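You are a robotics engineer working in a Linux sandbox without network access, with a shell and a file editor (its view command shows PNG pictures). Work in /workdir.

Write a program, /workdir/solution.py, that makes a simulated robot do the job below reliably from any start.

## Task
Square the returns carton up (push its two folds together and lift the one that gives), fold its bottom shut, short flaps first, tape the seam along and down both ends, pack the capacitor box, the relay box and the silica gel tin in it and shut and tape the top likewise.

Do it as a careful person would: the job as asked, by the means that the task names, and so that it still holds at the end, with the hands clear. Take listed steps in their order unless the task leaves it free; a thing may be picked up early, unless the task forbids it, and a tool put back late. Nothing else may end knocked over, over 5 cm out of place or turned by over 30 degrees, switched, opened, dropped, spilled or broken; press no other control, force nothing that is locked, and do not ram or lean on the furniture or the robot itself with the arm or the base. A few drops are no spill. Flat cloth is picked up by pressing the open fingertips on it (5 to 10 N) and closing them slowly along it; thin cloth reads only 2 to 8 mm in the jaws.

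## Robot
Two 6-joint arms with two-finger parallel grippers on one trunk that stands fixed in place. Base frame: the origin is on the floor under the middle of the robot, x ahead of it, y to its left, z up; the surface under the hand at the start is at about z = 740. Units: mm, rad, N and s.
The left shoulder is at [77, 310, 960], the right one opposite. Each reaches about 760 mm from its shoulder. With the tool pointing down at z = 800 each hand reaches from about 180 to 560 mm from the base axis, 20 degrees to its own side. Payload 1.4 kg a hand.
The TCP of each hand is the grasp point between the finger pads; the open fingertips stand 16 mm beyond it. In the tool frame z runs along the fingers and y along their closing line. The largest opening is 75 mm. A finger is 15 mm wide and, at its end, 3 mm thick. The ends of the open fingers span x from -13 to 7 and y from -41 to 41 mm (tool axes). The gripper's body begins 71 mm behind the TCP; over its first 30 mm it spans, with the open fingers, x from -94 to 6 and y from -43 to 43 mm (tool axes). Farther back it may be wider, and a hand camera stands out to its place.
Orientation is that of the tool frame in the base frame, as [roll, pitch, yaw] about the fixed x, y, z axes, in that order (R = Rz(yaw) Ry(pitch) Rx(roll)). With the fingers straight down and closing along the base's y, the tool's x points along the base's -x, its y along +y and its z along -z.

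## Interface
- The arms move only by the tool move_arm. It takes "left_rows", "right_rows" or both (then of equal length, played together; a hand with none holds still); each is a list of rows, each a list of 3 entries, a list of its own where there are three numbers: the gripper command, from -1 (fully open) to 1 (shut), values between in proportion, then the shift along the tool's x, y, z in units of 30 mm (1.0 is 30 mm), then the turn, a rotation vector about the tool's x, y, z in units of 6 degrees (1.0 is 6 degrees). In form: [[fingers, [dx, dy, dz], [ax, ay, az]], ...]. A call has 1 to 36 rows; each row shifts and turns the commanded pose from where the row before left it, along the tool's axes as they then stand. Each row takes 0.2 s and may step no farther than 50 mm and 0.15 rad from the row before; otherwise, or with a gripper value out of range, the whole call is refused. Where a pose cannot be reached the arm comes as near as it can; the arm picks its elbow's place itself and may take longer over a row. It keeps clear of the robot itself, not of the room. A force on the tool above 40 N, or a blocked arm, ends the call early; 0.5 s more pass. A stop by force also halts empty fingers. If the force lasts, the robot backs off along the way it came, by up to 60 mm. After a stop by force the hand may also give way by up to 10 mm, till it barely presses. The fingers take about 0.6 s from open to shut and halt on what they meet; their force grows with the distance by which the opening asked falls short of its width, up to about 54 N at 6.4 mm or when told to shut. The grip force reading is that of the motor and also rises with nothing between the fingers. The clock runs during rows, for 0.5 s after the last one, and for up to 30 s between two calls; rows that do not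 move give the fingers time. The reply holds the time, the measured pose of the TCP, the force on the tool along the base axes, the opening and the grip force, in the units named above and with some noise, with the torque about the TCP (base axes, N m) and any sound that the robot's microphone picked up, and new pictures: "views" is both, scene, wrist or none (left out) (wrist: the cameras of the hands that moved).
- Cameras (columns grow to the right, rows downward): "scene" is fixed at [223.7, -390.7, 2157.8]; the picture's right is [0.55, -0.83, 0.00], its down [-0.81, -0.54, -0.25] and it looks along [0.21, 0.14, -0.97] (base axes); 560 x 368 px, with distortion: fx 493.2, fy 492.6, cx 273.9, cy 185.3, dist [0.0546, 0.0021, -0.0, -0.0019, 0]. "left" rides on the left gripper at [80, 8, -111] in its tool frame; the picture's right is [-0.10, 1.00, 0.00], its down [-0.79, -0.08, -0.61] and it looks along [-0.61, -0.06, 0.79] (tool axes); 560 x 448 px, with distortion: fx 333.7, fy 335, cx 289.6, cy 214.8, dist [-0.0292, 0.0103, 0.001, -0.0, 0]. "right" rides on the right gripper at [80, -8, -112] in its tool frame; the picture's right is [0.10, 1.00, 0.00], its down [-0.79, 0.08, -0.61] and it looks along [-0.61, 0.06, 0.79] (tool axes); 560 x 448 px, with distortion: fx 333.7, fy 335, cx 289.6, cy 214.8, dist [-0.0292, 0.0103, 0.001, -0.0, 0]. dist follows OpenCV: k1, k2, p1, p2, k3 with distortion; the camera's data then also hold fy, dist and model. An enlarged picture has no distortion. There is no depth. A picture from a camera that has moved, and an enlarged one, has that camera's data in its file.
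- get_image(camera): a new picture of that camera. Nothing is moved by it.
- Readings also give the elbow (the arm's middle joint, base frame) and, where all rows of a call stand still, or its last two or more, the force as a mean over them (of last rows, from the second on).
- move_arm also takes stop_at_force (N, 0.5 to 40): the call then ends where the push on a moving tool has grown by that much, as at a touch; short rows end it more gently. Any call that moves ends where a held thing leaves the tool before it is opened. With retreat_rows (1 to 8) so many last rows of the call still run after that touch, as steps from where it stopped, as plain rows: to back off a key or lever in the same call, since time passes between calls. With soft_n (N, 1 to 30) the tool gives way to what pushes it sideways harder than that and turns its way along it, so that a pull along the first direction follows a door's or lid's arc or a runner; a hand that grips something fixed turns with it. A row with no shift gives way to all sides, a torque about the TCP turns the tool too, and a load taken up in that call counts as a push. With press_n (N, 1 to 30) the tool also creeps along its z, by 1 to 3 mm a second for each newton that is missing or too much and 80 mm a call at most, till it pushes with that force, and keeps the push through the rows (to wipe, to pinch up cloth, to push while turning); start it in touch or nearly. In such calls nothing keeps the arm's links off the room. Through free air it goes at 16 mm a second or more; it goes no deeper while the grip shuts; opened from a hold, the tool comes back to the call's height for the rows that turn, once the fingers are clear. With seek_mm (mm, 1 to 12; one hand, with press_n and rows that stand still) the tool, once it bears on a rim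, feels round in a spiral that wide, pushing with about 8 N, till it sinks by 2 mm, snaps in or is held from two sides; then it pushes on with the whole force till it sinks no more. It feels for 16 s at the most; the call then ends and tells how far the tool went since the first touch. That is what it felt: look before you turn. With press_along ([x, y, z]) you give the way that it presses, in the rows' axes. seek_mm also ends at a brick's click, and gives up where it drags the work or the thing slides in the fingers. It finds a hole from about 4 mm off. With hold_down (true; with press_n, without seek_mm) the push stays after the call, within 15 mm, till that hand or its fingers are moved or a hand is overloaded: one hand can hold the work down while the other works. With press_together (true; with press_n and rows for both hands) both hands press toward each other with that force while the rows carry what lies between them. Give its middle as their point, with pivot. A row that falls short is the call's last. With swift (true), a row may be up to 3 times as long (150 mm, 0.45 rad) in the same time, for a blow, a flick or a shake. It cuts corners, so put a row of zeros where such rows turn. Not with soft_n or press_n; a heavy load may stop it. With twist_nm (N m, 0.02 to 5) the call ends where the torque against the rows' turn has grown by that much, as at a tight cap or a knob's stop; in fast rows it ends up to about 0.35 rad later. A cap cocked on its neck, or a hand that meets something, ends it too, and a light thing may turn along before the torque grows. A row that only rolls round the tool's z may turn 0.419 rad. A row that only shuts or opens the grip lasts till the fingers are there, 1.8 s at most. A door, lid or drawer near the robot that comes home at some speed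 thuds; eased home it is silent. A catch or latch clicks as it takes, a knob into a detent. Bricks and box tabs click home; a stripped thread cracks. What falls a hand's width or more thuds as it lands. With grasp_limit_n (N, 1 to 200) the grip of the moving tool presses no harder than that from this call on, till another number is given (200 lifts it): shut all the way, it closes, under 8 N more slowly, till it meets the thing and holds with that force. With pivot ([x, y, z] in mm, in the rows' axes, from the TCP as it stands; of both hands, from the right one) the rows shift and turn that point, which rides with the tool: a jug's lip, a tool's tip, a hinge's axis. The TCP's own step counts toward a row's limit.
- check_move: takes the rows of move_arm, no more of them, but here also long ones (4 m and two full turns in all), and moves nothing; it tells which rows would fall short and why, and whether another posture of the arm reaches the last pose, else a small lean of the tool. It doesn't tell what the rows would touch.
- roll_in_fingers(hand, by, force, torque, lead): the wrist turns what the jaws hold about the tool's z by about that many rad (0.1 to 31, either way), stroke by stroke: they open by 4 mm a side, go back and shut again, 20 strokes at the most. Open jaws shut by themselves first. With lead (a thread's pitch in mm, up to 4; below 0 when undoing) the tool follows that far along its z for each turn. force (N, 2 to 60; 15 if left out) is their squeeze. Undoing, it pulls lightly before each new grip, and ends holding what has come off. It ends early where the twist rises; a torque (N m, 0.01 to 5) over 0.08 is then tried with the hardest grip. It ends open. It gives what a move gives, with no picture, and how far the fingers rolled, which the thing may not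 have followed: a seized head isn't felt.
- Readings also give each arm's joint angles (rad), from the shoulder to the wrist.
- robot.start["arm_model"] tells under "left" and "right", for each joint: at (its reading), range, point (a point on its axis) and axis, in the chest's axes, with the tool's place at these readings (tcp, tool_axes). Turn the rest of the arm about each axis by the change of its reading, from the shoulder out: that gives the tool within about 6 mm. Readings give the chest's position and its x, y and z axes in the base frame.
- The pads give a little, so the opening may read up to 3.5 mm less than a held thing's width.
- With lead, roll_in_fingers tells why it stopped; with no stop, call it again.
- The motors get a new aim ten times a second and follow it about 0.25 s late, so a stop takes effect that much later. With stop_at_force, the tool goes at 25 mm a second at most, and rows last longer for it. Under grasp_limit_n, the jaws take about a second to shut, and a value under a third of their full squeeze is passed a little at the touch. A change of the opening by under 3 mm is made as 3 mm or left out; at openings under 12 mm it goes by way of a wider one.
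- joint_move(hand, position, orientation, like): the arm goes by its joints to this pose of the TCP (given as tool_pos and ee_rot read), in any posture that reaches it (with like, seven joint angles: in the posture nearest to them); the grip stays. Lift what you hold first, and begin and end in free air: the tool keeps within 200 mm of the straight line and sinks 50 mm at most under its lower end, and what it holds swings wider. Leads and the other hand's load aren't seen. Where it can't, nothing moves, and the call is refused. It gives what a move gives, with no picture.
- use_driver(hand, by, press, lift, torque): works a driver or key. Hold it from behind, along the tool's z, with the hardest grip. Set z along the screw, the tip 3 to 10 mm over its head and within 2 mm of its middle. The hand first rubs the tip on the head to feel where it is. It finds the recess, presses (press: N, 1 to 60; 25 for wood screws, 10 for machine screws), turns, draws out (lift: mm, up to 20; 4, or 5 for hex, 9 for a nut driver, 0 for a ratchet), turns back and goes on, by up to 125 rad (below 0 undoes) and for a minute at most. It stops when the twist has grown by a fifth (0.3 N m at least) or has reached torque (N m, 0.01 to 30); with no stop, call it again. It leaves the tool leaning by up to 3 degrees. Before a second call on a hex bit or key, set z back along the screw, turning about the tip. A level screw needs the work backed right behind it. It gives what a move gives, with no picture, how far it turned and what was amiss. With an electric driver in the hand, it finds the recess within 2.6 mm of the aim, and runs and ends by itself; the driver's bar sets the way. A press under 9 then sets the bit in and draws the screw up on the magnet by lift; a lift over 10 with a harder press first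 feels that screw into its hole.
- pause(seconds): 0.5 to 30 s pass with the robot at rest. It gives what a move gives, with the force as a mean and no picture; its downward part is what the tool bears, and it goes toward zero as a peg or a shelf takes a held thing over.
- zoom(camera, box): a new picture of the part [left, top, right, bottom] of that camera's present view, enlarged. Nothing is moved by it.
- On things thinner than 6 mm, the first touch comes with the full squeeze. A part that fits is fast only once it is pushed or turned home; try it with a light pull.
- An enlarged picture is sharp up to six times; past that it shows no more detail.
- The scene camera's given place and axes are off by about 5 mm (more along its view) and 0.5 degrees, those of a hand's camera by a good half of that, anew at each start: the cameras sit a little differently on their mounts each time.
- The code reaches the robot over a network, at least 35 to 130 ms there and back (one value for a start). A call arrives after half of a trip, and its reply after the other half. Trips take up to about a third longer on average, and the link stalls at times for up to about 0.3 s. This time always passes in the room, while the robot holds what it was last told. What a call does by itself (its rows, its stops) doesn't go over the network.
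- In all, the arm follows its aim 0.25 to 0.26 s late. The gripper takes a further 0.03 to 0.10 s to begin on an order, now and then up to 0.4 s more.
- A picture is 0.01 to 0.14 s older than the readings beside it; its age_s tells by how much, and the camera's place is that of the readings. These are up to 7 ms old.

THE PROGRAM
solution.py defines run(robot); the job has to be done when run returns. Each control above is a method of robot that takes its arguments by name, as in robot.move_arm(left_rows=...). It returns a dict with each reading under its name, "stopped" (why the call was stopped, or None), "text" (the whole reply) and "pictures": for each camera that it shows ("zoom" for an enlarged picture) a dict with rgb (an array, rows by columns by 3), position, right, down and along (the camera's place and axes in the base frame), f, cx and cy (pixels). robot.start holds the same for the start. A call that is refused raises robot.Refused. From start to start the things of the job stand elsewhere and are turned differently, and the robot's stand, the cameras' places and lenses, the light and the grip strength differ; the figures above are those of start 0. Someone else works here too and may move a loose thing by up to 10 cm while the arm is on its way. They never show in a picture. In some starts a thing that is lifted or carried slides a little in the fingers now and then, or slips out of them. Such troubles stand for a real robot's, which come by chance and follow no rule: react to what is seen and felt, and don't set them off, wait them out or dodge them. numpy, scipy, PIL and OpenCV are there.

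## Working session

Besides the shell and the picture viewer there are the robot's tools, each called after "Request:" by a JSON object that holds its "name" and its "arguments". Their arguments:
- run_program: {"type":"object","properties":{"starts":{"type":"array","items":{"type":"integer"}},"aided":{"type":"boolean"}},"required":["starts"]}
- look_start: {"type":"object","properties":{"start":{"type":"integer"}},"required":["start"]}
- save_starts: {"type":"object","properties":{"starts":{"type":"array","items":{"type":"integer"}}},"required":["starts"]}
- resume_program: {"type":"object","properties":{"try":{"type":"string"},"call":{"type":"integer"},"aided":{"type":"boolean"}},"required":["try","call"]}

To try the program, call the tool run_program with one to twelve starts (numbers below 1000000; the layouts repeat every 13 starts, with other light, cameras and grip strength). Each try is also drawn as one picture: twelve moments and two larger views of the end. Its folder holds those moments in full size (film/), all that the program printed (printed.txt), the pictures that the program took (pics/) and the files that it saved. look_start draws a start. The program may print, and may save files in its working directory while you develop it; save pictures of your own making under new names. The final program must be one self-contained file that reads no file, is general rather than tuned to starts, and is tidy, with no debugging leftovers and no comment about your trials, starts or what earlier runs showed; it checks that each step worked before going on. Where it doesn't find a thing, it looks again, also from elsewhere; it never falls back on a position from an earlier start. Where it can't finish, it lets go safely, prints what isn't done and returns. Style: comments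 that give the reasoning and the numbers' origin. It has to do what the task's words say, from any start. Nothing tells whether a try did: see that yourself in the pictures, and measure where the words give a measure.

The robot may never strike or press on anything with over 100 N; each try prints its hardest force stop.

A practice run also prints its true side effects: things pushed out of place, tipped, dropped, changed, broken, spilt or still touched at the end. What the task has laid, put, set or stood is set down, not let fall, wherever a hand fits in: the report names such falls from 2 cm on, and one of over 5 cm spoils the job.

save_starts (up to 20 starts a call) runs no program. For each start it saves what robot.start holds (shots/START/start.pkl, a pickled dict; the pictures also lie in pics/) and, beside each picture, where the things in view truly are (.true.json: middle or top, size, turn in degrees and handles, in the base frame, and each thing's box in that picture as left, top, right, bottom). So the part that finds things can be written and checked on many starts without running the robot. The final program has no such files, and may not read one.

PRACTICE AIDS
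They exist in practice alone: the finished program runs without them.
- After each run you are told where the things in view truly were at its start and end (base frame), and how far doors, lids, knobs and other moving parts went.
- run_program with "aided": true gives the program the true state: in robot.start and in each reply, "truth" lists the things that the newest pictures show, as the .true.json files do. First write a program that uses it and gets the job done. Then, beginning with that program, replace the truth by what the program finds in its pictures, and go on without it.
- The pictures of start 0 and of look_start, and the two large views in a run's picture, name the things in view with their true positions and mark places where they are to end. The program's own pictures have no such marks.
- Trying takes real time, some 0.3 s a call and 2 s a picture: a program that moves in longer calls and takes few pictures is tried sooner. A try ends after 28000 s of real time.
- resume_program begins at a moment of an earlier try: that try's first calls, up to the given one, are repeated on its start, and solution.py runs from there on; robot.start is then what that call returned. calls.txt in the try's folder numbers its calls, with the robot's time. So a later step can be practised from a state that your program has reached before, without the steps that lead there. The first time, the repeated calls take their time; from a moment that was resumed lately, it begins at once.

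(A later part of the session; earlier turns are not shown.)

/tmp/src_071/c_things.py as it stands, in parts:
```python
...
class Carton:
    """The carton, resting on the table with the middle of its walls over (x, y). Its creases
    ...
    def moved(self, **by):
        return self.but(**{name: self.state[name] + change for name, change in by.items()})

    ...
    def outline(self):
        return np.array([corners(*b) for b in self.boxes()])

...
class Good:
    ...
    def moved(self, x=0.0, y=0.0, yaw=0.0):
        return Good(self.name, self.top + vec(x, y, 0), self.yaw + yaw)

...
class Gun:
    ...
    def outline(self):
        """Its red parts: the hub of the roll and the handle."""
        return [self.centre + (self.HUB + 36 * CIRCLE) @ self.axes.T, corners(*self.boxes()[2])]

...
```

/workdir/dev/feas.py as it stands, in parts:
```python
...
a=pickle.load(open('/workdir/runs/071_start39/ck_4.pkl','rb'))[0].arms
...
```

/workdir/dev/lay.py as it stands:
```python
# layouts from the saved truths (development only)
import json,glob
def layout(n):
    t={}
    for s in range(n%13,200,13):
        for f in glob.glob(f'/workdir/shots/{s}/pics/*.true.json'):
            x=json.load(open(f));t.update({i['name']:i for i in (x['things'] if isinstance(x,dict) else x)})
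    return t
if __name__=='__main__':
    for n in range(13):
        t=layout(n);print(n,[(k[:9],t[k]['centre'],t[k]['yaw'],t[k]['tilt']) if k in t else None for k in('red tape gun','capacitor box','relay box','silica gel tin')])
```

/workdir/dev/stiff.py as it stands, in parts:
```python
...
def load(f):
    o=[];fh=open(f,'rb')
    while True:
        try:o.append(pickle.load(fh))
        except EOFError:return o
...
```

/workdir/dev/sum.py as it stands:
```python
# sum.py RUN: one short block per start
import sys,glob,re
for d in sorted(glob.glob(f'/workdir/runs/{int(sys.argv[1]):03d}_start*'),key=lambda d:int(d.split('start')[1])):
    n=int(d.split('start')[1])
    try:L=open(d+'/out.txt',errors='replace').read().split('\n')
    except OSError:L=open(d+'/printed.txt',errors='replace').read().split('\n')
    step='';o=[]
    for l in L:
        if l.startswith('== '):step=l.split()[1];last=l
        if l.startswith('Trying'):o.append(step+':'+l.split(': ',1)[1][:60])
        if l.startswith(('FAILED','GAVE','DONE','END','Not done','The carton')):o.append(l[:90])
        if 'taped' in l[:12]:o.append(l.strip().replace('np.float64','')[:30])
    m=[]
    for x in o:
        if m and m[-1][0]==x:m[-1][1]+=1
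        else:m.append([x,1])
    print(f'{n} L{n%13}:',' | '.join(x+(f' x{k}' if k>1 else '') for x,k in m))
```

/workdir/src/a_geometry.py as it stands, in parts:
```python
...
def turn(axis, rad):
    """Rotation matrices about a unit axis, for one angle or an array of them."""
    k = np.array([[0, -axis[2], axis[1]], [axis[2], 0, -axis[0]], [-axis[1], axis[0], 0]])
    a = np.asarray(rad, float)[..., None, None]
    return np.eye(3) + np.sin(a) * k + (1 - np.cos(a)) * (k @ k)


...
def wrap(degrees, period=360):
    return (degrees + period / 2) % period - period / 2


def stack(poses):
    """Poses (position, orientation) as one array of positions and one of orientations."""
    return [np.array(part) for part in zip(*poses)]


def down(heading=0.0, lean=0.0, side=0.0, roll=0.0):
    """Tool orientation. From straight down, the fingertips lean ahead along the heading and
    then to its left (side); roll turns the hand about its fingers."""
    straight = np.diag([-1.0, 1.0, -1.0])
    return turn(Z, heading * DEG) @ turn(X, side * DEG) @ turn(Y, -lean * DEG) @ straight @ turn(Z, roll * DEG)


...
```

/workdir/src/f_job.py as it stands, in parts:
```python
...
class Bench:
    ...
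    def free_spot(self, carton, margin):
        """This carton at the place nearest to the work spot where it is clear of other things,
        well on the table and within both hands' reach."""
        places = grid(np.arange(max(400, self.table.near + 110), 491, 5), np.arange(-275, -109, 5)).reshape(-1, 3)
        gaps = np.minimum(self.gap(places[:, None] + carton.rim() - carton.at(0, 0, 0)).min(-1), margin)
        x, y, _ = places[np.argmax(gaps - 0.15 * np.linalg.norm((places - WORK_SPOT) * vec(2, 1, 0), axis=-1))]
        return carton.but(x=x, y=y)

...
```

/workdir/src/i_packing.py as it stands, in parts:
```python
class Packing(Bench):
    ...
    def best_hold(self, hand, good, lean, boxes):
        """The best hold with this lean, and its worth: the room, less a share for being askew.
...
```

```bash
cd /workdir && sed -n '/def twist/,/def fold_short/p' /tmp/src_071/g_folding.py; python3 dev/sum.py 71 2>&1 | cut -c1-200 | head -90
```

```text
    def twist(self, farthest):
        """Takes the open sleeve by both long flaps and draws them past each other, to bend its creases
        beyond square. On the way it is carried to the work spot, just clear of the table."""
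        arms, now = self.arms, self.carton
        twisted, square = (self.free_spot(now.but(yaw=FOLD_YAW, skew=skew), 25) for skew in (farthest, 90))
        there, back = now.way_to(twisted, 6), twisted.way_to(square, 5)
        stages = [(now, 52), *((c, 0) for c in there + back), (square, 52)]
        grips = {}
        # Pulled apart near two opposite corners, the sleeve has no wish to turn. A flap may
        # be bent by up to 14 degrees, which eases the wrist, and it still springs back.
        for hand, side, askews in (("left", FAR, (0, 12)), ("right", NEAR, (0, -13))):
            options = list(itertools.product([side], (0, 30, 60, 85, 100), range(-75, 46, 15), (1, -1), askews))
            rooms = np.min([arms.room(hand, *stack(c.pinch(*grip, back=out) for grip in options),
                                      self.others() + c.boxes(side), 0) for c, out in stages], 0)
            grips[hand] = options[np.argmax(np.minimum(rooms, 15) + np.abs(options) @ vec(0, 0.05, -0.02, 0, -0.1))]
            print("   grip", grips[hand], rooms.max())

        def poses(carton, up=5.0):
            return {h: (p + up * Z, R) for h in HANDS for p, R in [carton.pinch(*grips[h])]}

        self.take_flaps(grips)
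        arms.move(*map(poses, there), step=12, swing=0.07)
        arms.wait(12)
        arms.move(*map(poses, back), poses(square, 0), step=12, swing=0.07)
        self.carton = square
        self.leave_flaps(HANDS)
        self.look(now, skew=8)

    def true_up(self):
        """The creases spring back by some 35 degrees. A sleeve that is left askew by over 15 degrees
        collapses when its flaps are pushed."""
        if abs(self.carton.skew - 90) > 7:
            self.twist(90 + np.sign(90 - self.carton.skew) * (35 + 6 * self.trial))
        self.expect(abs(self.carton.skew - 90) < 7 + 2 * self.trial, "the carton does not stay square")

    def stand_up(self):
        """Lifts the near end by its upper flap. The far lower edge slides in until the carton's
        weight is over it; from there on the carton turns about that edge."""
        arms, lying = self.arms, self.carton
        if lying.pitch > 45:
            return
        upright = self.free_spot(lying.but(pitch=90, yaw=FOLD_YAW, skew=max(lying.skew, 70)), 25)
        edge = lying.but(pitch=45).outline()[..., 2].argmin()
        start, end = (c.outline().reshape(-1, 3)[edge] for c in (lying, upright))
        way = []
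        for pitch in (0, 12, 24, 36, 48, 58, 68, 78, 87):
            t = min(pitch / 58, 1)
            c = lying.but(pitch=pitch, yaw=lying.yaw + t * (FOLD_YAW - lying.yaw), skew=lying.skew + t * (upright.skew - lying.skew))
            x, y, _ = start + t * (end - start) - c.outline().reshape(-1, 3)[edge]
            # The flap bends a little on the way, which spares the wrist a third of the turn.
            way.append(c.moved(x=x, y=y).bent(FAR, np.interp(pitch, (0, 12, 75, 87), (-15, -5, 7, 19))))

        stages = [(c, 0) for c in way[::2]] + [(way[0], 52), (way[-1], 52)]
        grips = list(itertools.product(range(-60, 91, 30), range(-60, 61, 15), (1, -1)))
        rooms = np.array([np.min([arms.room(hand, *stack(c.pinch(FAR, *grip, back=back) for grip in grips),
                                            self.others() + c.boxes(FAR), 0) for c, back in stages], 0) for hand in HANDS])
        # Held in the middle and straight on, the carton is least inclined to twist.
        hand, grip = np.unravel_index(np.argmax(np.minimum(rooms, 22) - np.abs(grips) @ vec(0.1, 0.12, 0)), rooms.shape)
        print("   grip", HANDS[hand], grips[grip], rooms[hand, grip], upright.middle)
        hand, grip = HANDS[hand], grips[grip]
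        self.eyes.make_way(np.array([c.outline() for c in way]), self.boxes(), [OTHER[hand]])
        self.take_flaps({hand: (FAR, *grip, -15)})
        # Carried a little high, the lower edge slides without catching on the mat.
        poses = [c.pinch(FAR, *grip) for c in (*way[1:], way[-1])]
        arms.move(*[{hand: (p + up * Z, R)} for (p, R), up in zip(poses, (3, 8, 12, 12, 12, 12, 10, 6, 0))], step=15)
        self.carton = upright
        self.leave_flaps([hand])
        self.look(lying, skew=8)
        self.expect(self.carton.pitch > 45, "the carton did not stand up")

    def fold_short_flaps(self):
39 L0: 7:a pose is out of the left arm's reach. x5 | GAVE UP tape the bottom | END t=447
40 L1: 2:a flap is not in the jaws. x2 | 3:a flap is not in the jaws. x2 | 3:a pose is out of the left arm's reach. x3 | GAVE UP square it up | END t=304
41 L2: 2:an arm was stopped on its way. x5 | GAVE UP stand it up | END t=187
42 L3: 2:the carton has been moved. | 3:the carton has been moved. x5 | GAVE UP square it up | END t=239
43 L4: 3:a pose is out of the left arm's reach. x5 | GAVE UP square it up | END t=158
44 L5: 7:an arm was stopped on its way. | 7:the carton could not be brought to where the hands can work  x4 | GAVE UP tape the bottom | END t=807
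46 L7: 3:the carton has been moved. | 3:a flap is not in the jaws. | 3:the carton has been moved. | 3:a flap is not in the jaws. x2 | GAVE UP square it up | END t=257
47 L8: 2:an arm was stopped on its way. x3 | 3:a flap is not in the jaws. x5 | GAVE UP square it up | END t=314
48 L9: 1:the hands cannot get at the carton to shift it. x5 | GAVE UP open the carton | END t=120
49 L10: 4:a short flap is blocked. x2 | 4:the carton is not in the shape that it should have. x3 | GAVE UP fold the bottom's short flaps | END t=278
50 L11: 2:an arm was stopped on its way. x2 | 3:the carton has been moved. x3 | 3:a finger met a flap's edge. x2 | GAVE UP square it up | END t=283
51 L12: 4:a short flap stands open. | 4:the carton could not be brought to where the hands can work  x4 | GAVE UP fold the bottom's short flaps | END t=482
```

```bash
cd /workdir && export OMP_NUM_THREADS=1 && cat > /tmp/t3.py <<'E'
import sys; sys.path.insert(0,'/workdir/dev')
from feas import *
def plan(hand,before,after,detail=False,heads=(0,-20,20,160,180,200),slants=(32,44,56),bys=(90,75,60,40),lasts=(-30,-15,0,15,30)):
    start, end = (c.middle + c.axes @ vec(18 / np.tan(c.skew * DEG), 18, 32) for c in (before, after))
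    end, edge = end - 6 * Z, after.at(0, -89, -6)
    rolling = [edge + turn(after.u, back * DEG) @ (end - edge) for back in (48, 36, 24, 12, 0)]
    clear = 15 + np.linalg.norm((before.outline() - start) @ np.c_[before.v, Z], axis=-1).max()
    first, last = (vec(x, y, TABLE_Z + clear) for x, y, _ in (start, rolling[0]))
    way = [*((first + t * (last - first), t) for t in np.linspace(0, 1, 5)), *((where, 1) for where in rolling)]
    stages = [(start, 0, 24), (start, 0, 0), *((where, t, 0) for where, t in way[::2]), (end, 1, 0), (end, 1, 28)]
    def frame(t): return turn(Z, t * (after.yaw - before.yaw) * DEG) @ before.frame
    def pose(hand, stance, where, t, out):
        heading, slant, by, at_last = stance
        R = frame(t) @ turn(X, (at_last + (1 - t) * by) * DEG) @ turn(Y, -SIDE[hand] * slant * DEG) @ down(90 + heading)
        inward = SIDE[hand] * frame(t)[:, 0]
        return tip(hand, R, where - (124 + out) * inward)
    def room(hand, options, where, t, out):
        boxes = (before.boxes() if where is start else [box(where, (248, 400, 400), frame(t))])
        return a.room(hand, *stack(pose(hand, stance, where, t, out) for stance in options), boxes, 1)
    options = list(itertools.product(heads,slants,bys,lasts))
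    R=np.array([room(hand,options,*s) for s in stages])
    if detail:
        print([np.round(s[0]) for s in stages])
        for i in np.argsort(-R.min(0))[:8]:print(options[i],R[:,i].round())
        print('best per stage',R.max(1).round())
    return R,options
if __name__=='__main__':
    b=Carton(440,-200,2,pitch=0,skew=80)
    plan('right',b,b.but(x=455,y=-185,yaw=11,pitch=90),True)
    plan('left',b,b.but(x=455,y=-185,yaw=11,pitch=90),True)
    b=Carton(455,-185,11,pitch=-90,under=SHUT)
    plan('right',b,b.but(x=455,y=-185,yaw=11,pitch=90),True)
E
python3 /tmp/t3.py
```

```text
[array([ 408., -204.,  846.]), array([ 408., -204.,  846.]), array([ 408., -204.,  953.]), array([ 362., -210.,  953.]), array([ 316., -215.,  953.]), array([ 356., -207.,  933.]), array([ 437., -192.,  921.]), array([ 473., -185.,  902.]), array([ 473., -185.,  902.])]
(0, 32, 40, 30) [22. -1.  8. -2. -5.  8.  8.  8. 30.]
(-20, 32, 40, 30) [ 27.   3.   9.   4. -11.   9.   9.   9.  26.]
(200, 32, 40, 15) [  4.  -8.  -8.   1.  -6.   9.  -6. -12.  -5.]
(20, 32, 40, 30) [ 11. -12. -12. -12. -12. -12. -12. -12.  16.]
(180, 56, 40, 30) [ 22.  18.  18.  -6.  -7. -15.   8.   8.  -1.]
(200, 44, 40, 30) [ 22.  15.  17.   9. -20.   4.  17.  15.  23.]
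(200, 56, 40, 30) [ 21.  18.  18. -10.  -6. -20.   7.  11.  -4.]
(180, 56, 40, 15) [ 36.  20.  24.  -5. -16.  -9.  -9.  -9. -22.]
best per stage [43. 21. 24. 15. -1. 10. 17. 15. 30.]
[array([ 408., -204.,  846.]), array([ 408., -204.,  846.]), array([ 408., -204.,  953.]), array([ 362., -210.,  953.]), array([ 316., -215.,  953.]), array([ 356., -207.,  933.]), array([ 437., -192.,  921.]), array([ 473., -185.,  902.]), array([ 473., -185.,  902.])]
(20, 56, 40, 0) [51. 28. 24. 24. 24. 24. 24. 24. 52.]
(20, 56, 40, 30) [24. 25. 24. 24. 24. 24. 24. 24. 52.]
(20, 56, 60, 0) [45. 26. 24. 24. 24. 24. 24. 24. 52.]
(20, 56, 40, 15) [50. 27. 24. 24. 24. 24. 24. 24. 52.]
(20, 56, 75, -15) [45. 26. 24. 24. 24. 24. 24. 24. 52.]
(20, 56, 60, -15) [51. 27. 24. 24. 24. 24. 24. 24. 52.]
(20, 56, 40, -15) [52. 28. 24. 24. 24. 24. 24. 24. 52.]
(0, 56, 40, 0) [51. 27. 24. 24. 24. 24. 24. 24. 52.]
best per stage [52. 28. 24. 24. 24. 24. 24. 24. 52.]
[array([ 437., -188.,  844.]), array([ 437., -188.,  844.]), array([ 437., -188.,  904.]), array([ 407., -194.,  904.]), array([ 376., -200.,  904.]), array([ 404., -195.,  866.]), array([ 453., -185.,  839.]), array([ 473., -182.,  819.]), array([ 473., -182.,  819.])]
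(200, 44, 40, 30) [21. 17. 17. 17. 15. 17. 17. 14. 23.]
(20, 44, 40, 30) [23. 14. 11. 11. 11. 11. 11. 11. 31.]
(-20, 32, 40, 30) [33.  9.  6.  9.  9.  9.  9.  9. 37.]
(0, 32, 40, 30) [32.  8.  6.  8.  8.  8.  8.  8. 36.]
(200, 44, 60, 15) [16. 17. 17. 17.  6. 17.  8.  5. 12.]
(200, 44, 40, 15) [39. 17. 17. 17.  6. 17.  8.  5. 12.]
(0, 44, 40, 30) [22. 17. 17. 17.  4. 17. 17. 17. 26.]
(0, 32, 60, 15) [26.  8.  6.  8.  2.  8.  8.  8. 19.]
best per stage [41. 24. 24. 18. 15. 17. 24. 24. 37.]
```

```bash
cd /workdir && export OMP_NUM_THREADS=1 && sed -i 's/for back in (48, 36, 24, 12, 0)/for back in (32, 24, 16, 8, 0)/' /tmp/t3.py && cat > /tmp/t4.py <<'E'
import sys; sys.path.insert(0,'/tmp')
from t3 import *
for s in (39,40,41,42,43,44,46,47,49,50,51):
    j=pickle.load(open(f'/workdir/runs/071_start{s}/ck_2.pkl','rb'))[0];j.table.__dict__.setdefault('near',MAP[j.table.edge,0,0])
    b=j.carton;o=[]
    for dx,dy,yaw in((0,0,11),(0,0,0),(25,0,11),(0,30,11)):
        e=j.free_spot(b.but(pitch=90,yaw=yaw),25).moved(x=dx,y=dy)
        R,opts=plan('right',b,e,heads=(0,-20,20,160,180,200,215),slants=(26,32,38,44,56),lasts=(-15,0,8,15,22,30))
        o.append([int(max(r for r,op in zip(R.min(0),opts) if op[2]==by)) for by in (75,60,40)])
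        if len(o)==1:best=max(zip(R.min(0),opts),key=lambda t:t[0]*(t[1][2]==60)-99*(t[1][2]!=60))[1]
    print(s,np.round([b.x,b.y,b.yaw,b.skew]),o,best)
E
python3 /tmp/t4.py
```

```text
39 [ 374. -239.    3.   61.] [[-8, -4, 1], [-8, 1, 1], [-8, -8, 0], [-8, 1, 1]] (215, 38, 60, 8)
40 [ 478. -206.   12.   68.] [[1, 4, 4], [5, 10, 10], [-9, 3, 3], [6, 8, 9]] (200, 44, 60, 22)
41 [ 370. -287.   -8.   68.] [[-7, -7, -1], [-6, 0, -1], [-6, -6, -3], [-6, 0, -1]] (215, 32, 60, 15)
42 [ 464. -247.    6.   69.] [[1, 2, 2], [3, 4, 4], [-7, 2, 2], [3, 4, 4]] (215, 38, 60, 15)
43 [ 428. -323.    0.   72.] [[-15, -14, -7], [-14, -9, -8], [-15, -13, -10], [-14, -11, -7]] (200, 38, 60, 8)
44 [ 468. -145.    2.   75.] [[-21, -4, 6], [-2, 7, 12], [-21, -4, 3], [-17, 5, 10]] (-20, 32, 60, 22)
46 [ 455. -215.    1.   67.] [[-14, 0, 0], [-4, 9, 11], [-24, -4, -1], [-10, 4, 6]] (215, 32, 60, 8)
47 [ 435. -246.   -2.   77.] [[0, 5, 5], [5, 12, 14], [-7, 3, 6], [1, 10, 14]] (215, 38, 60, 22)
49 [ 407. -143.   -7.   74.] [[-32, -14, 5], [-12, 6, 11], [-33, -20, 1], [-27, -6, 8]] (215, 44, 60, 8)
50 [ 447. -229.    1.   69.] [[-5, 5, 5], [5, 12, 12], [-9, 2, 7], [0, 11, 12]] (215, 38, 60, 15)
51 [ 484. -157.   -0.   68.] [[-23, -2, 1], [-7, 6, 9], [-21, -5, 1], [-18, 6, 7]] (-20, 32, 60, 22)
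```

```bash
cd /workdir && sed -n '/def tip_over/,/def turn_over/p' /tmp/src_071/g_folding.py; grep -l "tip_over" runs/*/out.txt | tr '\n' ' '; for f in $(grep -l "tip_over" runs/*/out.txt | tail -2); do echo $f; sed -n '/^== 8/,/^== 9/p' $f | cut -c1-190 | head -40; done; for s in 39 40 42 43 44 46 47 49 50 51; do echo "-- $s"; sed -n '/^== 2/,/^== 3/p' runs/071_start$s/out.txt | grep -E '^   T|look' | tail -2 | cut -c1-150; done
```

```text
    def tip_over(self):
        """Lifts the carton between two fingertips, which press its end walls near the open end and
        off their middle. As the wrists turn, its weight swings that end toward the robot and up, to
        within some 30 degrees of upright. It is then set on its lowest edge and rolled down flat."""
        arms, before, u = self.arms, self.carton, self.carton.u
        after = self.free_spot(before.but(pitch=90), 25)
        start, end = (c.middle + c.axes @ vec(0, 18, 32) for c in (before, after))
        end, edge = end - 6 * Z, after.at(0, -89, -6)
        rolling = [edge + turn(u, back * DEG) @ (end - edge) for back in (48, 36, 24, 12, 0)]
        clear = 15 + np.linalg.norm((before.outline() - start) @ np.c_[before.v, Z], axis=-1).max()
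        first, last = (vec(x, y, TABLE_Z + clear) for x, y, _ in (start, rolling[0]))
        way = [*((first + t * (last - first), t) for t in np.linspace(0, 1, 5)), *((where, 1) for where in rolling)]
        stages = [(start, 0, 24), (start, 0, 0), *((where, t, 0) for where, t in way[::2]), (end, 1, 0), (end, 1, 28)]
        obstacles = self.others() + [box((start + end) / 2, (248, 400, 500), before.frame)]

        def pose(hand, stance, where, t, out, force=0.0):
            heading, slant, at_first, at_last = stance
            R = (turn(u, (at_first + t * (at_last - at_first)) * DEG) @ turn(before.v, -SIDE[hand] * slant * DEG)
                 @ down(before.yaw + heading))
            return tip(hand, R, where - SIDE[hand] * (124 + out) * u, force * SIDE[hand] * u if force else None)

        stances = {}
        for hand in HANDS:
            options = [(heading, slant, at_last + by, at_last) for heading in range(0, 360, 45) for slant in (22, 38, 55)
                       for by in (90, 75, 60, 40) for at_last in (-30, -15, 0, 15)]
            rooms = np.min([arms.room(hand, *stack(pose(hand, stance, *stage) for stance in options), obstacles, 1)
                            for stage in stages], 0)
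            stances[hand] = options[np.argmax(np.minimum(rooms, 10) + np.array(options) @ vec(0, -0.02, 0.1, -0.1))]
            print("   grip", stances[hand], rooms[options.index(stances[hand])])

        def poses(*stage):
            return {h: pose(h, stances[h], *stage) for h in HANDS}

        arms.travel(poses(*stages[0]), self.boxes(), dict(left=1, right=1))
        self.expect(self.still_there(), "the carton has been moved")
        arms.move(poses(start, 0, 4), poses(start, 0, 0, 8), step=6, settle=3)
        self.expect(self.both_bear(dict(left=u, right=-u), 7), "the fingertips missed the carton")
        arms.move(*[poses(*stage, 0, 8) for stage in way[:5]], step=10, swing=0.07, settle=3)
        arms.move(*[poses(*stage, 0, 8) for stage in way[5:]], step=8, settle=2)
        arms.move(poses(end, 1, 10), poses(*stages[-1]), step=5)
        self.carton = after

    def turn_over(self):
runs/064_start6/out.txt runs/065_start6/out.txt runs/064_start6/out.txt
== 8 turn it over call=252 t=642 real=0 cpu=1
   fit v043_fit C(452,-162,y45,p-90,s88) 0.034
  look t=642 C(452,-162,y45,p-90,s88)
   T  KBF=90 cap[599 328 769]y-21t0 [ 387 -228  876] y45 t90 mid=[ 450. -168.] FBF=90 LBF=90 LW=89 rel[494 263 766]y-79t0 RBF=90 sil[611 190 769]y-178t14
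      tape 0.52 [1.4 1.4 1.4 1.4 1.4 1.4 1.4 1.4 1.4 1.4 1.4 1.4 1.4 1.4 1.4 1.4 1.4 1.4 1.4 1.4 1.4 1.3]
  shove C(455,-185,y11,p-90,s88) -> C(455,-185,y11,p-90,s88) [(array([-124.,  -67.,  151.]), array([ 0.6,  0. , -0.8])), (array([124., -67., 151.]), array([-0.3,  0.4, -0.8]))]
   fit v044_fit C(453,-164,y45,p-90,s88) 0.028
  slide:158 t=657 | l [ 319 -122  892] e=[-11   7 -11] F=[-5  4  1] | r [ 494 -297  890] e=[ 12 -15  -6] F=[ 5 -6  2]
  slide:164 t=658 | l [ 319 -122  892] e=[-11   7 -11] F=[-6  5  1] | r [ 494 -297  890] e=[ 12 -15  -6] F=[ 6 -6  2]
  slide:164 t=659 | l [ 323 -114  891] e=[-11   6 -11] F=[-4  4  0] | r [ 483 -303  891] e=[ 15 -15  -6] F=[ 5 -5  2]
  slide:164 t=661 | l [ 330 -100  891] e=[-11   8 -11] F=[-4  5  1] | r [ 464 -310  891] e=[ 14 -15  -6] F=[ 4 -5  0]
  slide:164 t=662 | l [340 -90 891] e=[-10   9 -11] F=[-5  6  0] | r [ 447 -316  892] e=[ 12 -17  -5] F=[ 4 -4  1]
  slide:164 t=663 | l [351 -81 892] e=[ -9  11 -10] F=[-3  6  0] | r [ 431 -318  892] e=[ 11 -17  -5] F=[ 0 -5  0]
  slide:164 t=665 | l [365 -74 892] e=[ -7  11 -10] F=[-4  6  0] | r [ 416 -320  892] e=[ 11 -18  -4] F=[ 2 -4  2]
  slide:164 t=666 | l [366 -75 892] e=[ -7  10 -10] F=[-4  8  0] | r [ 416 -320  892] e=[ 11 -17  -3] F=[ 4 -6  1]
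  slide:171 t=667 | l [366 -75 892] e=[ -8  10 -10] F=[-3  7  0] | r [ 416 -319  891] e=[ 12 -17  -4] F=[ 3 -5  2]
  slide:172 t=669 | l [371 -52 891] e=[ 0 -2 -1] F=[ 1 -1 -1] | r [ 410 -350  886] e=[-2 -2 -1] F=[1 0 0]
   fit v045_fit C(456,-180,y10,p-90,s88) 0.031
  look t=672 C(456,-180,y10,p-90,s88)
   T  KBF=90 cap[599 328 769]y-21t0 [ 368 -200  876] y10 t90 mid=[ 454. -187.] FBF=90 LBF=90 LW=89 rel[494 263 766]y-79t0 RBF=90 sil[611 190 769]y-178t14
   grip (0, 38, 60, -30) 12.213654154873637
   grip (315, 38, 75, 15) 10.508367334128934
   fit v046_fit C(456,-183,y10,p-90,s88) 0.023
  tip_over:295 t=682 | l [411 -65 864] e=[ 8 16 -9] F=[-3 10  2] | r [ 455 -309  864] e=[ 10 -16  -7] F=[ 1 -9  0]
   T  KBF=90 cap[599 328 769]y-21t0 [ 368 -194  877] y10 t90 mid=[ 454. -181.] FBF=90 LBF=90 LW=89 rel[494 263 766]y-79t0 RBF=90 sil[611 190 769]y-178t14
  tip_over:297 t=690 | l [395 -64 919] e=[-4 10 -9] F=[-5  8 -2] | r [ 450 -310  919] e=[  5 -16 -12] F=[ 0 -6  0]
   T  KBF=90 cap[599 328 769]y-21t0 [ 484 -169  947] y12 t127 mid=[ 399. -189.] FBF=90 LBF=90 LW=89 rel[494 263 766]y-79t0 RBF=90 sil[611 190 769]y-178t14
   snap v047_scene
  tip_over:299 t=693 | l [395 -66 855] e=[-5  9 -8] F=[-3  8  1] | r [ 451 -310  854] e=[  6 -16 -10] F=[ 0 -7  0]
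   T  KBF=90 cap[599 328 769]y-21t0 [ 487 -169  878] y12 t123 mid=[ 402. -189.] FBF=90 LBF=90 LW=89 rel[494 263 766]y-79t0 RBF=90 sil[611 190 769]y-178t14
  tip_over:300 t=696 | l [395 -39 848] e=[ 1 -1 -3] F=[ 2 -1  0] | r [ 450 -339  851] e=[ 0 -2  0] F=[-1  2  0]
   T  KBF=90 cap[599 328 769]y-21t0 [ 507 -161  792] y14 t90 mid=[ 423. -184.] FBF=90 LBF=90 LW=89 rel[494 263 766]y-79t0 RBF=90 sil[611 190 769]y-178t14
   fit v048_fit C(471,-170,y16,p0,s88) 0.076
  look t=699 C(471,-170,y16,p0,s88)
   T  KBF=90 cap[599 328 769]y-21t0 [ 507 -161  792] y14 t90 mid=[ 423. -184.] LW=89 rel[494 263 766]y-79t0 RBF=90 sil[611 190 769]y-178t14
      tape 0.66 [1.  0.9 0.9 0.9 0.9 0.9 0.9 0.9 0.9 0.8 0.9 0.9 0.9 0.9 0.8 0.9 0.9 0.9 0.8 0.8 0.8 0.8]
   grip (0, 38, 60, -30) 12.573029639081824
   grip (225, 38, 75, 15) 6.948240203605252
   fit v049_fit C(425,-179,y10,p-90,s88) 0.067
Trying to turn it over: the carton has been moved.
runs/065_start6/out.txt
== 8 turn it over call=252 t=642 real=0 cpu=0
   fit v043_fit C(452,-163,y45,p-90,s88) 0.032
  look t=642 C(452,-163,y45,p-90,s88)
   T  KBF=90 cap[599 328 769]y-21t0 [ 387 -228  876] y45 t90 mid=[ 450. -168.] FBF=90 LBF=90 LW=89 rel[494 263 766]y-79t0 RBF=90 sil[611 190 769]y-178t14
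      tape 0.62 [1.5 1.4 1.5 1.5 1.5 1.5 1.5 1.5 1.5 1.5 1.5 1.5 1.5 1.5 1.5 1.5 1.4 1.4 1.5 1.4 1.4 1.4]
  shove C(455,-185,y11,p-90,s88) -> C(455,-185,y11,p-90,s88) [(array([-124.,  -67.,  151.]), array([ 0.6,  0. , -0.8])), (array([124., -67., 151.]), array([-0.3,  0.4, -0.8]))]
   fit v044_fit C(452,-164,y45,p-90,s88) 0.026
  slide:158 t=656 | l [ 319 -123  892] e=[-11   7 -11] F=[-4  5  0] | r [ 495 -296  890] e=[ 13 -15  -6] F=[ 5 -5  1]
  slide:164 t=658 | l [ 319 -123  892] e=[-11   7 -11] F=[-6  4  2] | r [ 495 -296  890] e=[ 13 -15  -7] F=[ 6 -6  1]
  slide:164 t=659 | l [ 323 -113  891] e=[-12   6 -11] F=[-4  4  2] | r [ 482 -304  891] e=[ 15 -15  -7] F=[ 3 -4 -1]
  slide:164 t=660 | l [ 330 -100  891] e=[-11   8 -11] F=[-5  5  1] | r [ 464 -310  891] e=[ 13 -16  -7] F=[ 4 -5  0]
  slide:164 t=662 | l [339 -91 891] e=[-11   9 -11] F=[-3  5  2] | r [ 448 -315  892] e=[ 12 -17  -6] F=[ 3 -4 -1]
  slide:164 t=663 | l [351 -81 892] e=[-10  11 -10] F=[-3  5  1] | r [ 431 -318  891] e=[ 11 -17  -5] F=[ 4 -6  0]
  slide:164 t=664 | l [366 -74 892] e=[ -7  11 -10] F=[-3  6 -1] | r [ 416 -319  892] e=[ 10 -18  -5] F=[ 3 -6  2]
  slide:164 t=666 | l [366 -74 892] e=[ -8  11 -10] F=[-2  5  0] | r [ 416 -319  891] e=[ 10 -18  -4] F=[ 2 -6  1]
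  slide:171 t=666 | l [366 -74 892] e=[ -8  11 -10] F=[-2  7  1] | r [ 416 -319  891] e=[ 10 -17  -4] F=[ 2 -6  1]
  slide:172 t=669 | l [371 -53 892] e=[ 1 -2 -1] F=[ 1 -1  0] | r [ 413 -349  887] e=[-2 -2 -1] F=[-3  2 -1]
   fit v045_fit C(457,-181,y10,p-90,s88) 0.032
  look t=671 C(457,-181,y10,p-90,s88)
   T  KBF=90 cap[599 328 769]y-21t0 [ 368 -200  876] y10 t90 mid=[ 454. -187.] FBF=90 LBF=90 LW=89 rel[494 263 766]y-79t0 RBF=90 sil[611 190 769]y-178t14
   grip (0, 38, 75, -15) 10.889509824982213
   grip (225, 38, 55, 15) 5.264720389505499
   fit v046_fit C(457,-183,y10,p-90,s88) 0.022
  tip_over:298 t=684 | l [412 -67 852] e=[10 16 -6] F=[-3  9  2] | r [ 458 -311  851] e=[  5 -12  -5] F=[  2 -10  -1]
   T  KBF=90 cap[599 328 769]y-21t0 [ 370 -195  877] y11 t90 mid=[ 456. -180.] FBF=90 LBF=90 LW=89 rel[494 263 766]y-79t0 RBF=90 sil[611 190 769]y-178t14
  tip_over:300 t=692 | l [354 -74 908] e=[ -7  12 -12] F=[-3  7 -1] | r [ 409 -321  912] e=[  5 -11  -7] F=[ 1 -6 -1]
   T  KBF=90 cap[599 328 769]y-21t0 [ 450 -172  944] y14 t133 mid=[ 535. -153.] FBF=90 LBF=90 LW=89 rel[494 263 766]y-79t0 RBF=90 sil[611 190 769]y-178t14
  tip_over:301 t=697 | l [448 -59 819] e=[ -5  12 -10] F=[-4  8  0] | r [ 502 -304  820] e=[  4 -13  -7] F=[ 0 -5  0]
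   T  KBF=90 cap[599 328 769]y-21t0 [ 548 -160  800] y14 t90 mid=[ 464. -183.] FBF=90 LBF=90 LW=89 rel[494 263 766]y-79t0 RBF=90 sil[611 190 769]y-178t14
  tip_over:302 t=700 | l [450 -32 818] e=[ 1 -1 -1] F=[ 1 -1 -1] | r [ 504 -333  819] e=[-1 -2  0] F=[-2  2  0]
   T  KBF=90 cap[599 328 769]y-21t0 [ 548 -162  792] y12 t90 mid=[ 463. -182.] FBF=90 LBF=90 LW=89 rel[494 263 766]y-79t0 RBF=90 sil[611 190 769]y-178t14
   fit v047_fit C(467,-178,y13,p90,s88) 0.033
  look t=702 C(467,-178,y13,p90,s88)
   T  KBF=90 cap[599 328 769]y-21t0 [ 548 -162  792] y12 t90 mid=[ 463. -182.] FBF=90 LBF=90 LW=89 rel[494 263 766]y-79t0 RBF=90 sil[611 190 769]y-178t14
      tape 0.79 [0.8 0.8 0.8 0.8 0.8 0.8 0.8 0.8 0.8 0.8 0.8 0.8 0.8 0.8 0.8 0.8 0.8 0.9 0.8 0.8 0.8 0.8]
      face -2.06 -0.22
== 9 pack the capacitor box call=282 t=702 real=96 cpu=11
-- 39
  look t=130 C(424,-197,y10,p90,s66)
   T  [ 333 -171  876] y11 t90 mid=[ 418. -189.] LW=66
-- 40
  look t=226 C(448,-197,y-0,p90,s70)
   T  [ 353 -170  876] y0 t90 mid=[ 435. -198.] LW=71
-- 42
  look t=157 C(448,-190,y7,p90,s64)
   T  KBF=7 [ 360 -162  876] y8 t90 mid=[ 444. -184.] LW=67
-- 43
  look t=129 C(434,-246,y3,p90,s76)
   T  [ 345 -230  876] y4 t90 mid=[ 431. -244.] LW=76
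-- 44
  look t=101 C(443,-184,y10,p90,s73)
   T  [ 355 -179  876] y11 t90 mid=[ 442. -184.] LW=75
-- 46
  look t=132 C(444,-230,y9,p90,s69)
   T  KBF=7 [ 355 -205  876] y8 t90 mid=[ 440. -221.] LW=71
-- 47
  look t=152 C(438,-199,y7,p90,s80)
   T  KBF=8 [ 348 -194  876] y6 t90 mid=[ 435. -198.] LW=82
-- 49
  look t=133 C(442,-193,y10,p90,s74)
   T  [ 349 -186  876] y9 t90 mid=[ 436. -192.] LW=77
-- 50
  look t=160 C(442,-199,y5,p90,s71)
   T  KBF=8 [ 354 -178  876] y6 t90 mid=[ 439. -193.] LW=74
-- 51
  look t=102 C(431,-194,y16,p90,s70)
   T  [ 342 -193  876] y16 t90 mid=[ 429. -195.] LW=72
```

```bash
cd /workdir && export OMP_NUM_THREADS=1 && python3 dev/lay.py | cut -c1-260; grep -E "grip -10" /tmp/mock48/out.txt; cat dev/sub.py
```

```text
0 [None, ('capacitor', [608.0, 157.0, 769.0], 88.0, 0), ('relay box', [476.0, 171.0, 766.0], -70.0, 0), ('silica ge', [333.0, 102.0, 767.0], -41.0, 10)]
1 [None, ('capacitor', [470.0, 149.0, 769.0], 34.0, 0), ('relay box', [350.0, 190.0, 766.0], -103.0, 0), ('silica ge', [309.0, 97.0, 768.0], 163.0, 11)]
2 [None, ('capacitor', [422.0, 82.0, 767.0], -87.0, 8), ('relay box', [549.0, 168.0, 766.0], -68.0, 0), ('silica ge', [411.0, 208.0, 770.0], -26.0, 18)]
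3 [None, ('capacitor', [585.0, 170.0, 769.0], 16.0, 0), ('relay box', [505.0, 101.0, 766.0], -76.0, 0), ('silica ge', [374.0, 95.0, 771.0], 38.0, 0)]
4 [None, ('capacitor', [499.0, -38.0, 769.0], -115.0, 0), ('relay box', [448.0, 64.0, 766.0], -110.0, 0), ('silica ge', [293.0, 137.0, 763.0], 147.0, 0)]
5 [None, ('capacitor', [630.0, 83.0, 769.0], -83.0, 0), ('relay box', [538.0, 147.0, 766.0], -92.0, 0), ('silica ge', [425.0, 216.0, 771.0], 142.0, 0)]
6 [None, ('capacitor', [599.0, 328.0, 769.0], -21.0, 0), ('relay box', [494.0, 263.0, 766.0], -79.0, 0), ('silica ge', [611.0, 190.0, 769.0], -178.0, 14)]
7 [None, ('capacitor', [507.0, 168.0, 769.0], -67.0, 0), ('relay box', [387.0, 141.0, 766.0], -81.0, 0), ('silica ge', [274.0, 119.0, 771.0], 143.0, 0)]
8 [None, ('capacitor', [573.0, 7.0, 769.0], 3.0, 0), ('relay box', [480.0, 104.0, 766.0], -108.0, 0), ('silica ge', [401.0, 76.0, 771.0], 65.0, 0)]
9 [('red tape ', [504.0, -667.0, 769.0], 16.0, 0), ('capacitor', [602.0, 11.0, 768.0], -33.0, 6), ('relay box', [466.0, 74.0, 766.0], -95.0, 0), ('silica ge', [348.0, 63.0, 771.0], 110.0, 0)]
10 [None, ('capacitor', [579.0, 131.0, 769.0], 138.0, 7), ('relay box', [448.0, 200.0, 766.0], -92.0, 0), ('silica ge', [369.0, 128.0, 771.0], -112.0, 0)]
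11 [None, ('capacitor', [646.0, 77.0, 769.0], -45.0, 0), ('relay box', [532.0, 140.0, 766.0], -90.0, 0), ('silica ge', [417.0, 123.0, 771.0], 75.0, 0)]
12 [None, ('capacitor', [714.0, 235.0, 765.0], -141.0, 4), ('relay box', [562.0, 145.0, 766.0], -66.0, 0), ('silica ge', [528.0, 26.0, 768.0], 131.0, 13)]
   grip -10 (180, 30, 0) [330. 140. 786.] 0 (0, 30, 0)
def sub(f,a,b):
    f='/workdir/src/'+f if '/' not in f else f
    s=open(f).read();assert s.count(a)==1,(f,a,s.count(a));open(f,'w').write(s.replace(a,b))
def cut(f,a,b,new):
    f='/workdir/src/'+f if '/' not in f else f
    s=open(f).read();i=s.index(a);j=s.index(b,i) if b else len(s);open(f,'w').write(s[:i]+new+s[j:])
```

```bash
cd /workdir && export OMP_NUM_THREADS=1 && cat > /tmp/t5.py <<'E'
import sys,pickle
sys.path.insert(0,'/workdir/dev')
from dbg import *
from lay import layout
for s in (39,40,41,42,43,44,46,47,48,49,50,51):
    j=pickle.load(open(f'/workdir/runs/071_start{s}/ck_1.pkl','rb'))[0];j.table.__dict__.setdefault('near',MAP[j.table.edge,0,0])
    j.carton=Carton(455,-185,11,under=SHUT);t=layout(s);o=[]
    for n in list(j.goods):
        g=j.goods[n];j.goods[n]=None
        if g is None:o.append('NONE');continue
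        boxes=j.boxes()
        o.append(f"{n[:3]} err{(g.top[:2]-t[n]['centre'][:2]).round()} {wrap(g.yaw-t[n]['yaw'],180)*(not g.round):.0f} L{[round(j.best_hold('left',g,l,boxes)[0]) for l in (0,10,20,30,40,48)]}")
        j.goods[n]=g
    print(s,s%13,*o,sep=' | ')
E
python3 /tmp/t5.py
```

```text
39 | 0 | rel err[ 6. -4.] 1 L[15, 15, 15, 15, 15, 15] | cap err[ 7. -4.] 1 L[8, 6, 8, 8, 8, 8] | sil err[ 2. -8.] 0 L[15, 15, 15, 15, 15, 15]
40 | 1 | rel err[14.  3.] -1 L[15, 15, 15, 15, 11, 11] | cap err[14.  3.] -0 L[15, 15, 15, 15, 11, 9] | sil err[13. -2.] 0 L[15, 15, 15, 15, 15, 15]
41 | 2 | rel err[-1. -9.] 1 L[8, 12, 15, 15, 15, 15] | cap err[ 1. -9.] 4 L[15, 15, 15, 15, 8, 8] | sil err[-4. -3.] 0 L[15, 15, 15, 15, 15, 15]
42 | 3 | rel err[ 6. -5.] -0 L[9, 12, 11, 8, 8, 6] | cap err[ 6. -5.] 0 L[-11, 1, 9, 15, 15, 11] | sil err[ 5. -4.] -0 L[15, 15, 15, 15, 15, 15]
43 | 4 | rel err[ 5. -0.] -0 L[15, 15, 15, 15, 15, 15] | cap err[ 5. -2.] -1 L[-10, -19, -13, -10, -14, -4] | sil err[ 4. -3.] 0 L[15, 15, 15, 15, 15, 15]
44 | 5 | rel err[2. 1.] 0 L[12, 12, 12, 15, 15, 15] | cap err[1. 1.] 1 L[-8, -16, -7, 2, 3, 7] | sil err[3. 1.] 0 L[15, 15, 15, 15, 15, 15]
46 | 7 | rel err[ 5. -8.] 0 L[15, 15, 15, 15, 15, 15] | cap err[  5. -10.] 0 L[12, 15, 15, 15, 15, 15] | sil err[ 6. -8.] 0 L[15, 15, 15, 15, 15, 15]
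47 | 8 | rel err[ 5. -3.] -1 L[13, 11, 10, 14, 15, 13] | cap err[ 5. -3.] -0 L[-24, -20, -7, 8, 8, 8] | sil err[ 6. -2.] -0 L[15, 15, 15, 15, 15, 15]
48 | 9 | rel err[ 6. -9.] -0 L[11, 15, 15, 15, 15, 15] | cap err[  8. -10.] 1 L[-66, -51, -31, -13, 8, 8] | sil err[  6. -10.] 0 L[15, 15, 15, 15, 15, 15]
49 | 10 | rel err[ 3. -0.] 1 L[15, 15, 15, 15, 15, 15] | cap err[5. 1.] 1 L[-18, -2, 8, 15, 13, 8] | sil err[ 4. -1.] -0 L[15, 15, 15, 15, 15, 15]
50 | 11 | rel err[ 4. -7.] -0 L[12, 12, 12, 15, 15, 15] | cap err[ 3. -6.] -0 L[-42, -41, -27, -10, 5, 1] | sil err[ 5. -6.] -0 L[15, 15, 15, 15, 15, 15]
51 | 12 | rel err[2. 3.] -1 L[4, 8, 12, 15, 15, 15] | NONE | sil err[ 4. -4.] 0 L[8, 8, 9, 13, 15, 15]
```

```bash
cd /workdir && sed -n '1,/^== 1/p' runs/071_start51/out.txt | cut -c1-150; python3 dev/mont.py 71 'v00[1-6]*.jpg' 3 0.7 2>&1 | tail -1; cat dev/mont.py; ls runs/071_start51/pics | head -8
```

```text
== 0 find the things call=0 t=0 real=0 cpu=0
   fit v001_fit C(473,-220,y-1,p0,s2) 0.024
   rim v002_rim rel([558 150 782],y113) 0.95
   rim v003_rim cap([709 234 788],y37) 0.38
   rim v004_rim cap([275 125 788],y90) 0.34
   rim v005_rim cap([494  29 788],y175) 0.15
   rim v006_rim sil([526  24 793],y3) 0.77
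  lineup [array([ 9.6, -3.7, -0. ]), array([2.9, 0. , 0. ])]
   fit v009_fit G(557,-607,y-6) 0.204
== 1 open the carton call=17 t=27 real=43 cpu=4
72 pics
import sys,glob,cv2,numpy as np,os
# mont.py run pattern cols [scale]
run=sorted(glob.glob(f'/workdir/runs/{int(sys.argv[1]):03d}_*')) if sys.argv[1].isdigit() else [sys.argv[1]]
pats=sys.argv[2].split(',') if len(sys.argv)>2 else ['v*.png']
cols=int(sys.argv[3]) if len(sys.argv)>3 else 3
sc=float(sys.argv[4]) if len(sys.argv)>4 else 1
fs=[f for r in run for p in pats for f in sorted(glob.glob(r+'/'+p)) if f.endswith(('.png','.jpg'))]
ims=[cv2.imread(f) for f in fs]
W=int(560*sc);ims=[cv2.resize(i,(W,int(i.shape[0]*W/i.shape[1])),interpolation=cv2.INTER_AREA if sc<1 else cv2.INTER_CUBIC) for i in ims]
for i,f in zip(ims,fs):
    cv2.putText(i,os.path.basename(f)[:-4],(3,14),0,.5,(0,0,0),3);cv2.putText(i,os.path.basename(f)[:-4],(3,14),0,.5,(0,255,255),1)
rows=[]
for i in range(0,len(ims),cols):
    r=ims[i:i+cols];h=max(a.shape[0] for a in r);o=np.zeros((h,W*cols,3),np.uint8)
    for j,a in enumerate(r):o[:a.shape[0],j*W:(j+1)*W]=a
    rows.append(o)
cv2.imwrite('/tmp/a.png',np.vstack(rows));print(len(ims),'pics')
000_left.json
000_left.png
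000_right.json
000_right.png
000_scene.json
000_scene.png
002_scene.json
002_scene.png
```

```bash
cd /workdir && python3 dev/mont.py runs/071_start51 'v003*.jpg,v004*.jpg,pics/002_scene.png' 3 0.8
```

```text
3 pics
```

View /tmp/a.png

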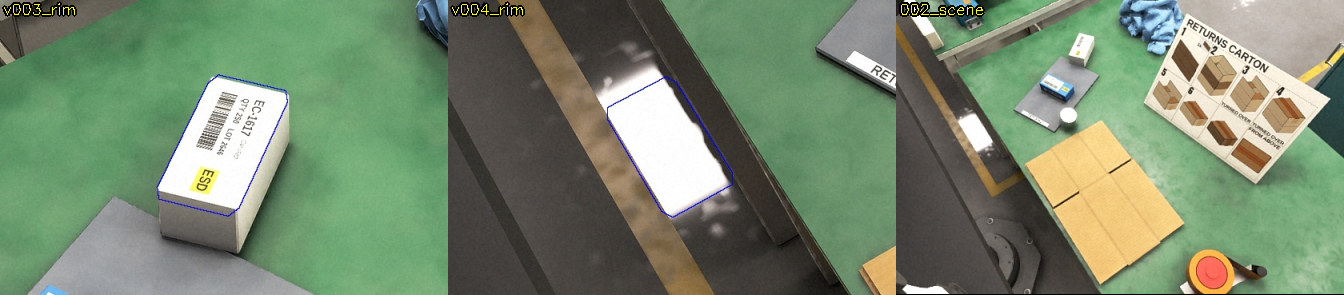

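```bash
cd /workdir && python3 - <<'E'
import sys; sys.path.insert(0,'dev')
from lay import layout
for n in range(13):
    t=layout(n);print(n,[t[k]['size'] for k in('capacitor box','relay box','silica gel tin','returns carton') if k in t])
E
grep -h "rim .*cap" runs/071_start*/out.txt | head -20
```

```text
0 [[110.0, 54.0, 42.0], [100.0, 48.0, 36.0], [52.0, 52.0, 47.0], [240.0, 101.0, 4.0]]
1 [[110.0, 54.0, 42.0], [100.0, 48.0, 36.0], [52.0, 52.0, 47.0], [240.0, 101.0, 4.0]]
2 [[110.0, 54.0, 42.0], [100.0, 48.0, 36.0], [52.0, 52.0, 47.0], [240.0, 101.0, 4.0]]
3 [[110.0, 54.0, 42.0], [100.0, 48.0, 36.0], [52.0, 52.0, 47.0], [240.0, 101.0, 4.0]]
4 [[110.0, 54.0, 42.0], [100.0, 48.0, 36.0], [52.0, 52.0, 47.0], [240.0, 101.0, 4.0]]
5 [[110.0, 54.0, 42.0], [100.0, 48.0, 36.0], [52.0, 52.0, 47.0], [240.0, 101.0, 4.0]]
6 [[110.0, 54.0, 42.0], [100.0, 48.0, 36.0], [52.0, 52.0, 47.0], [240.0, 101.0, 4.0]]
7 [[110.0, 54.0, 42.0], [100.0, 48.0, 36.0], [52.0, 52.0, 47.0], [240.0, 101.0, 4.0]]
8 [[110.0, 54.0, 42.0], [100.0, 48.0, 36.0], [52.0, 52.0, 47.0], [240.0, 101.0, 4.0]]
9 [[110.0, 54.0, 42.0], [100.0, 48.0, 36.0], [52.0, 52.0, 47.0], [240.0, 101.0, 4.0]]
10 [[110.0, 54.0, 42.0], [100.0, 48.0, 36.0], [52.0, 52.0, 47.0], [240.0, 101.0, 4.0]]
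11 [[110.0, 54.0, 42.0], [100.0, 48.0, 36.0], [52.0, 52.0, 47.0], [240.0, 101.0, 4.0]]
12 [[110.0, 54.0, 42.0], [100.0, 48.0, 36.0], [52.0, 52.0, 47.0], [240.0, 101.0, 4.0]]
   rim v003_rim cap([608 168 788],y89) 0.95
   rim v003_rim cap([471 148 788],y34) 0.96
   rim v003_rim cap([431  85 788],y97) 0.49
   rim v004_rim cap([668 332 788],y7) 0.10
   rim v005_rim cap([650 192 788],y112) 0.15
   rim v003_rim cap([564 180 788],y16) 0.97
   rim v003_rim cap([504 -42 788],y64) 0.96
   rim v003_rim cap([631  86 788],y98) 0.97
   rim v004_rim cap([513 172 788],y113) 0.87
   rim v003_rim cap([581   8 788],y3) 0.95
   rim v003_rim cap([615  14 788],y148) 0.86
   rim v003_rim cap([578 129 788],y139) 0.87
   rim v003_rim cap([630  67 788],y135) 0.98
   rim v003_rim cap([709 234 788],y37) 0.38
   rim v004_rim cap([275 125 788],y90) 0.34
   rim v005_rim cap([494  29 788],y175) 0.15
```

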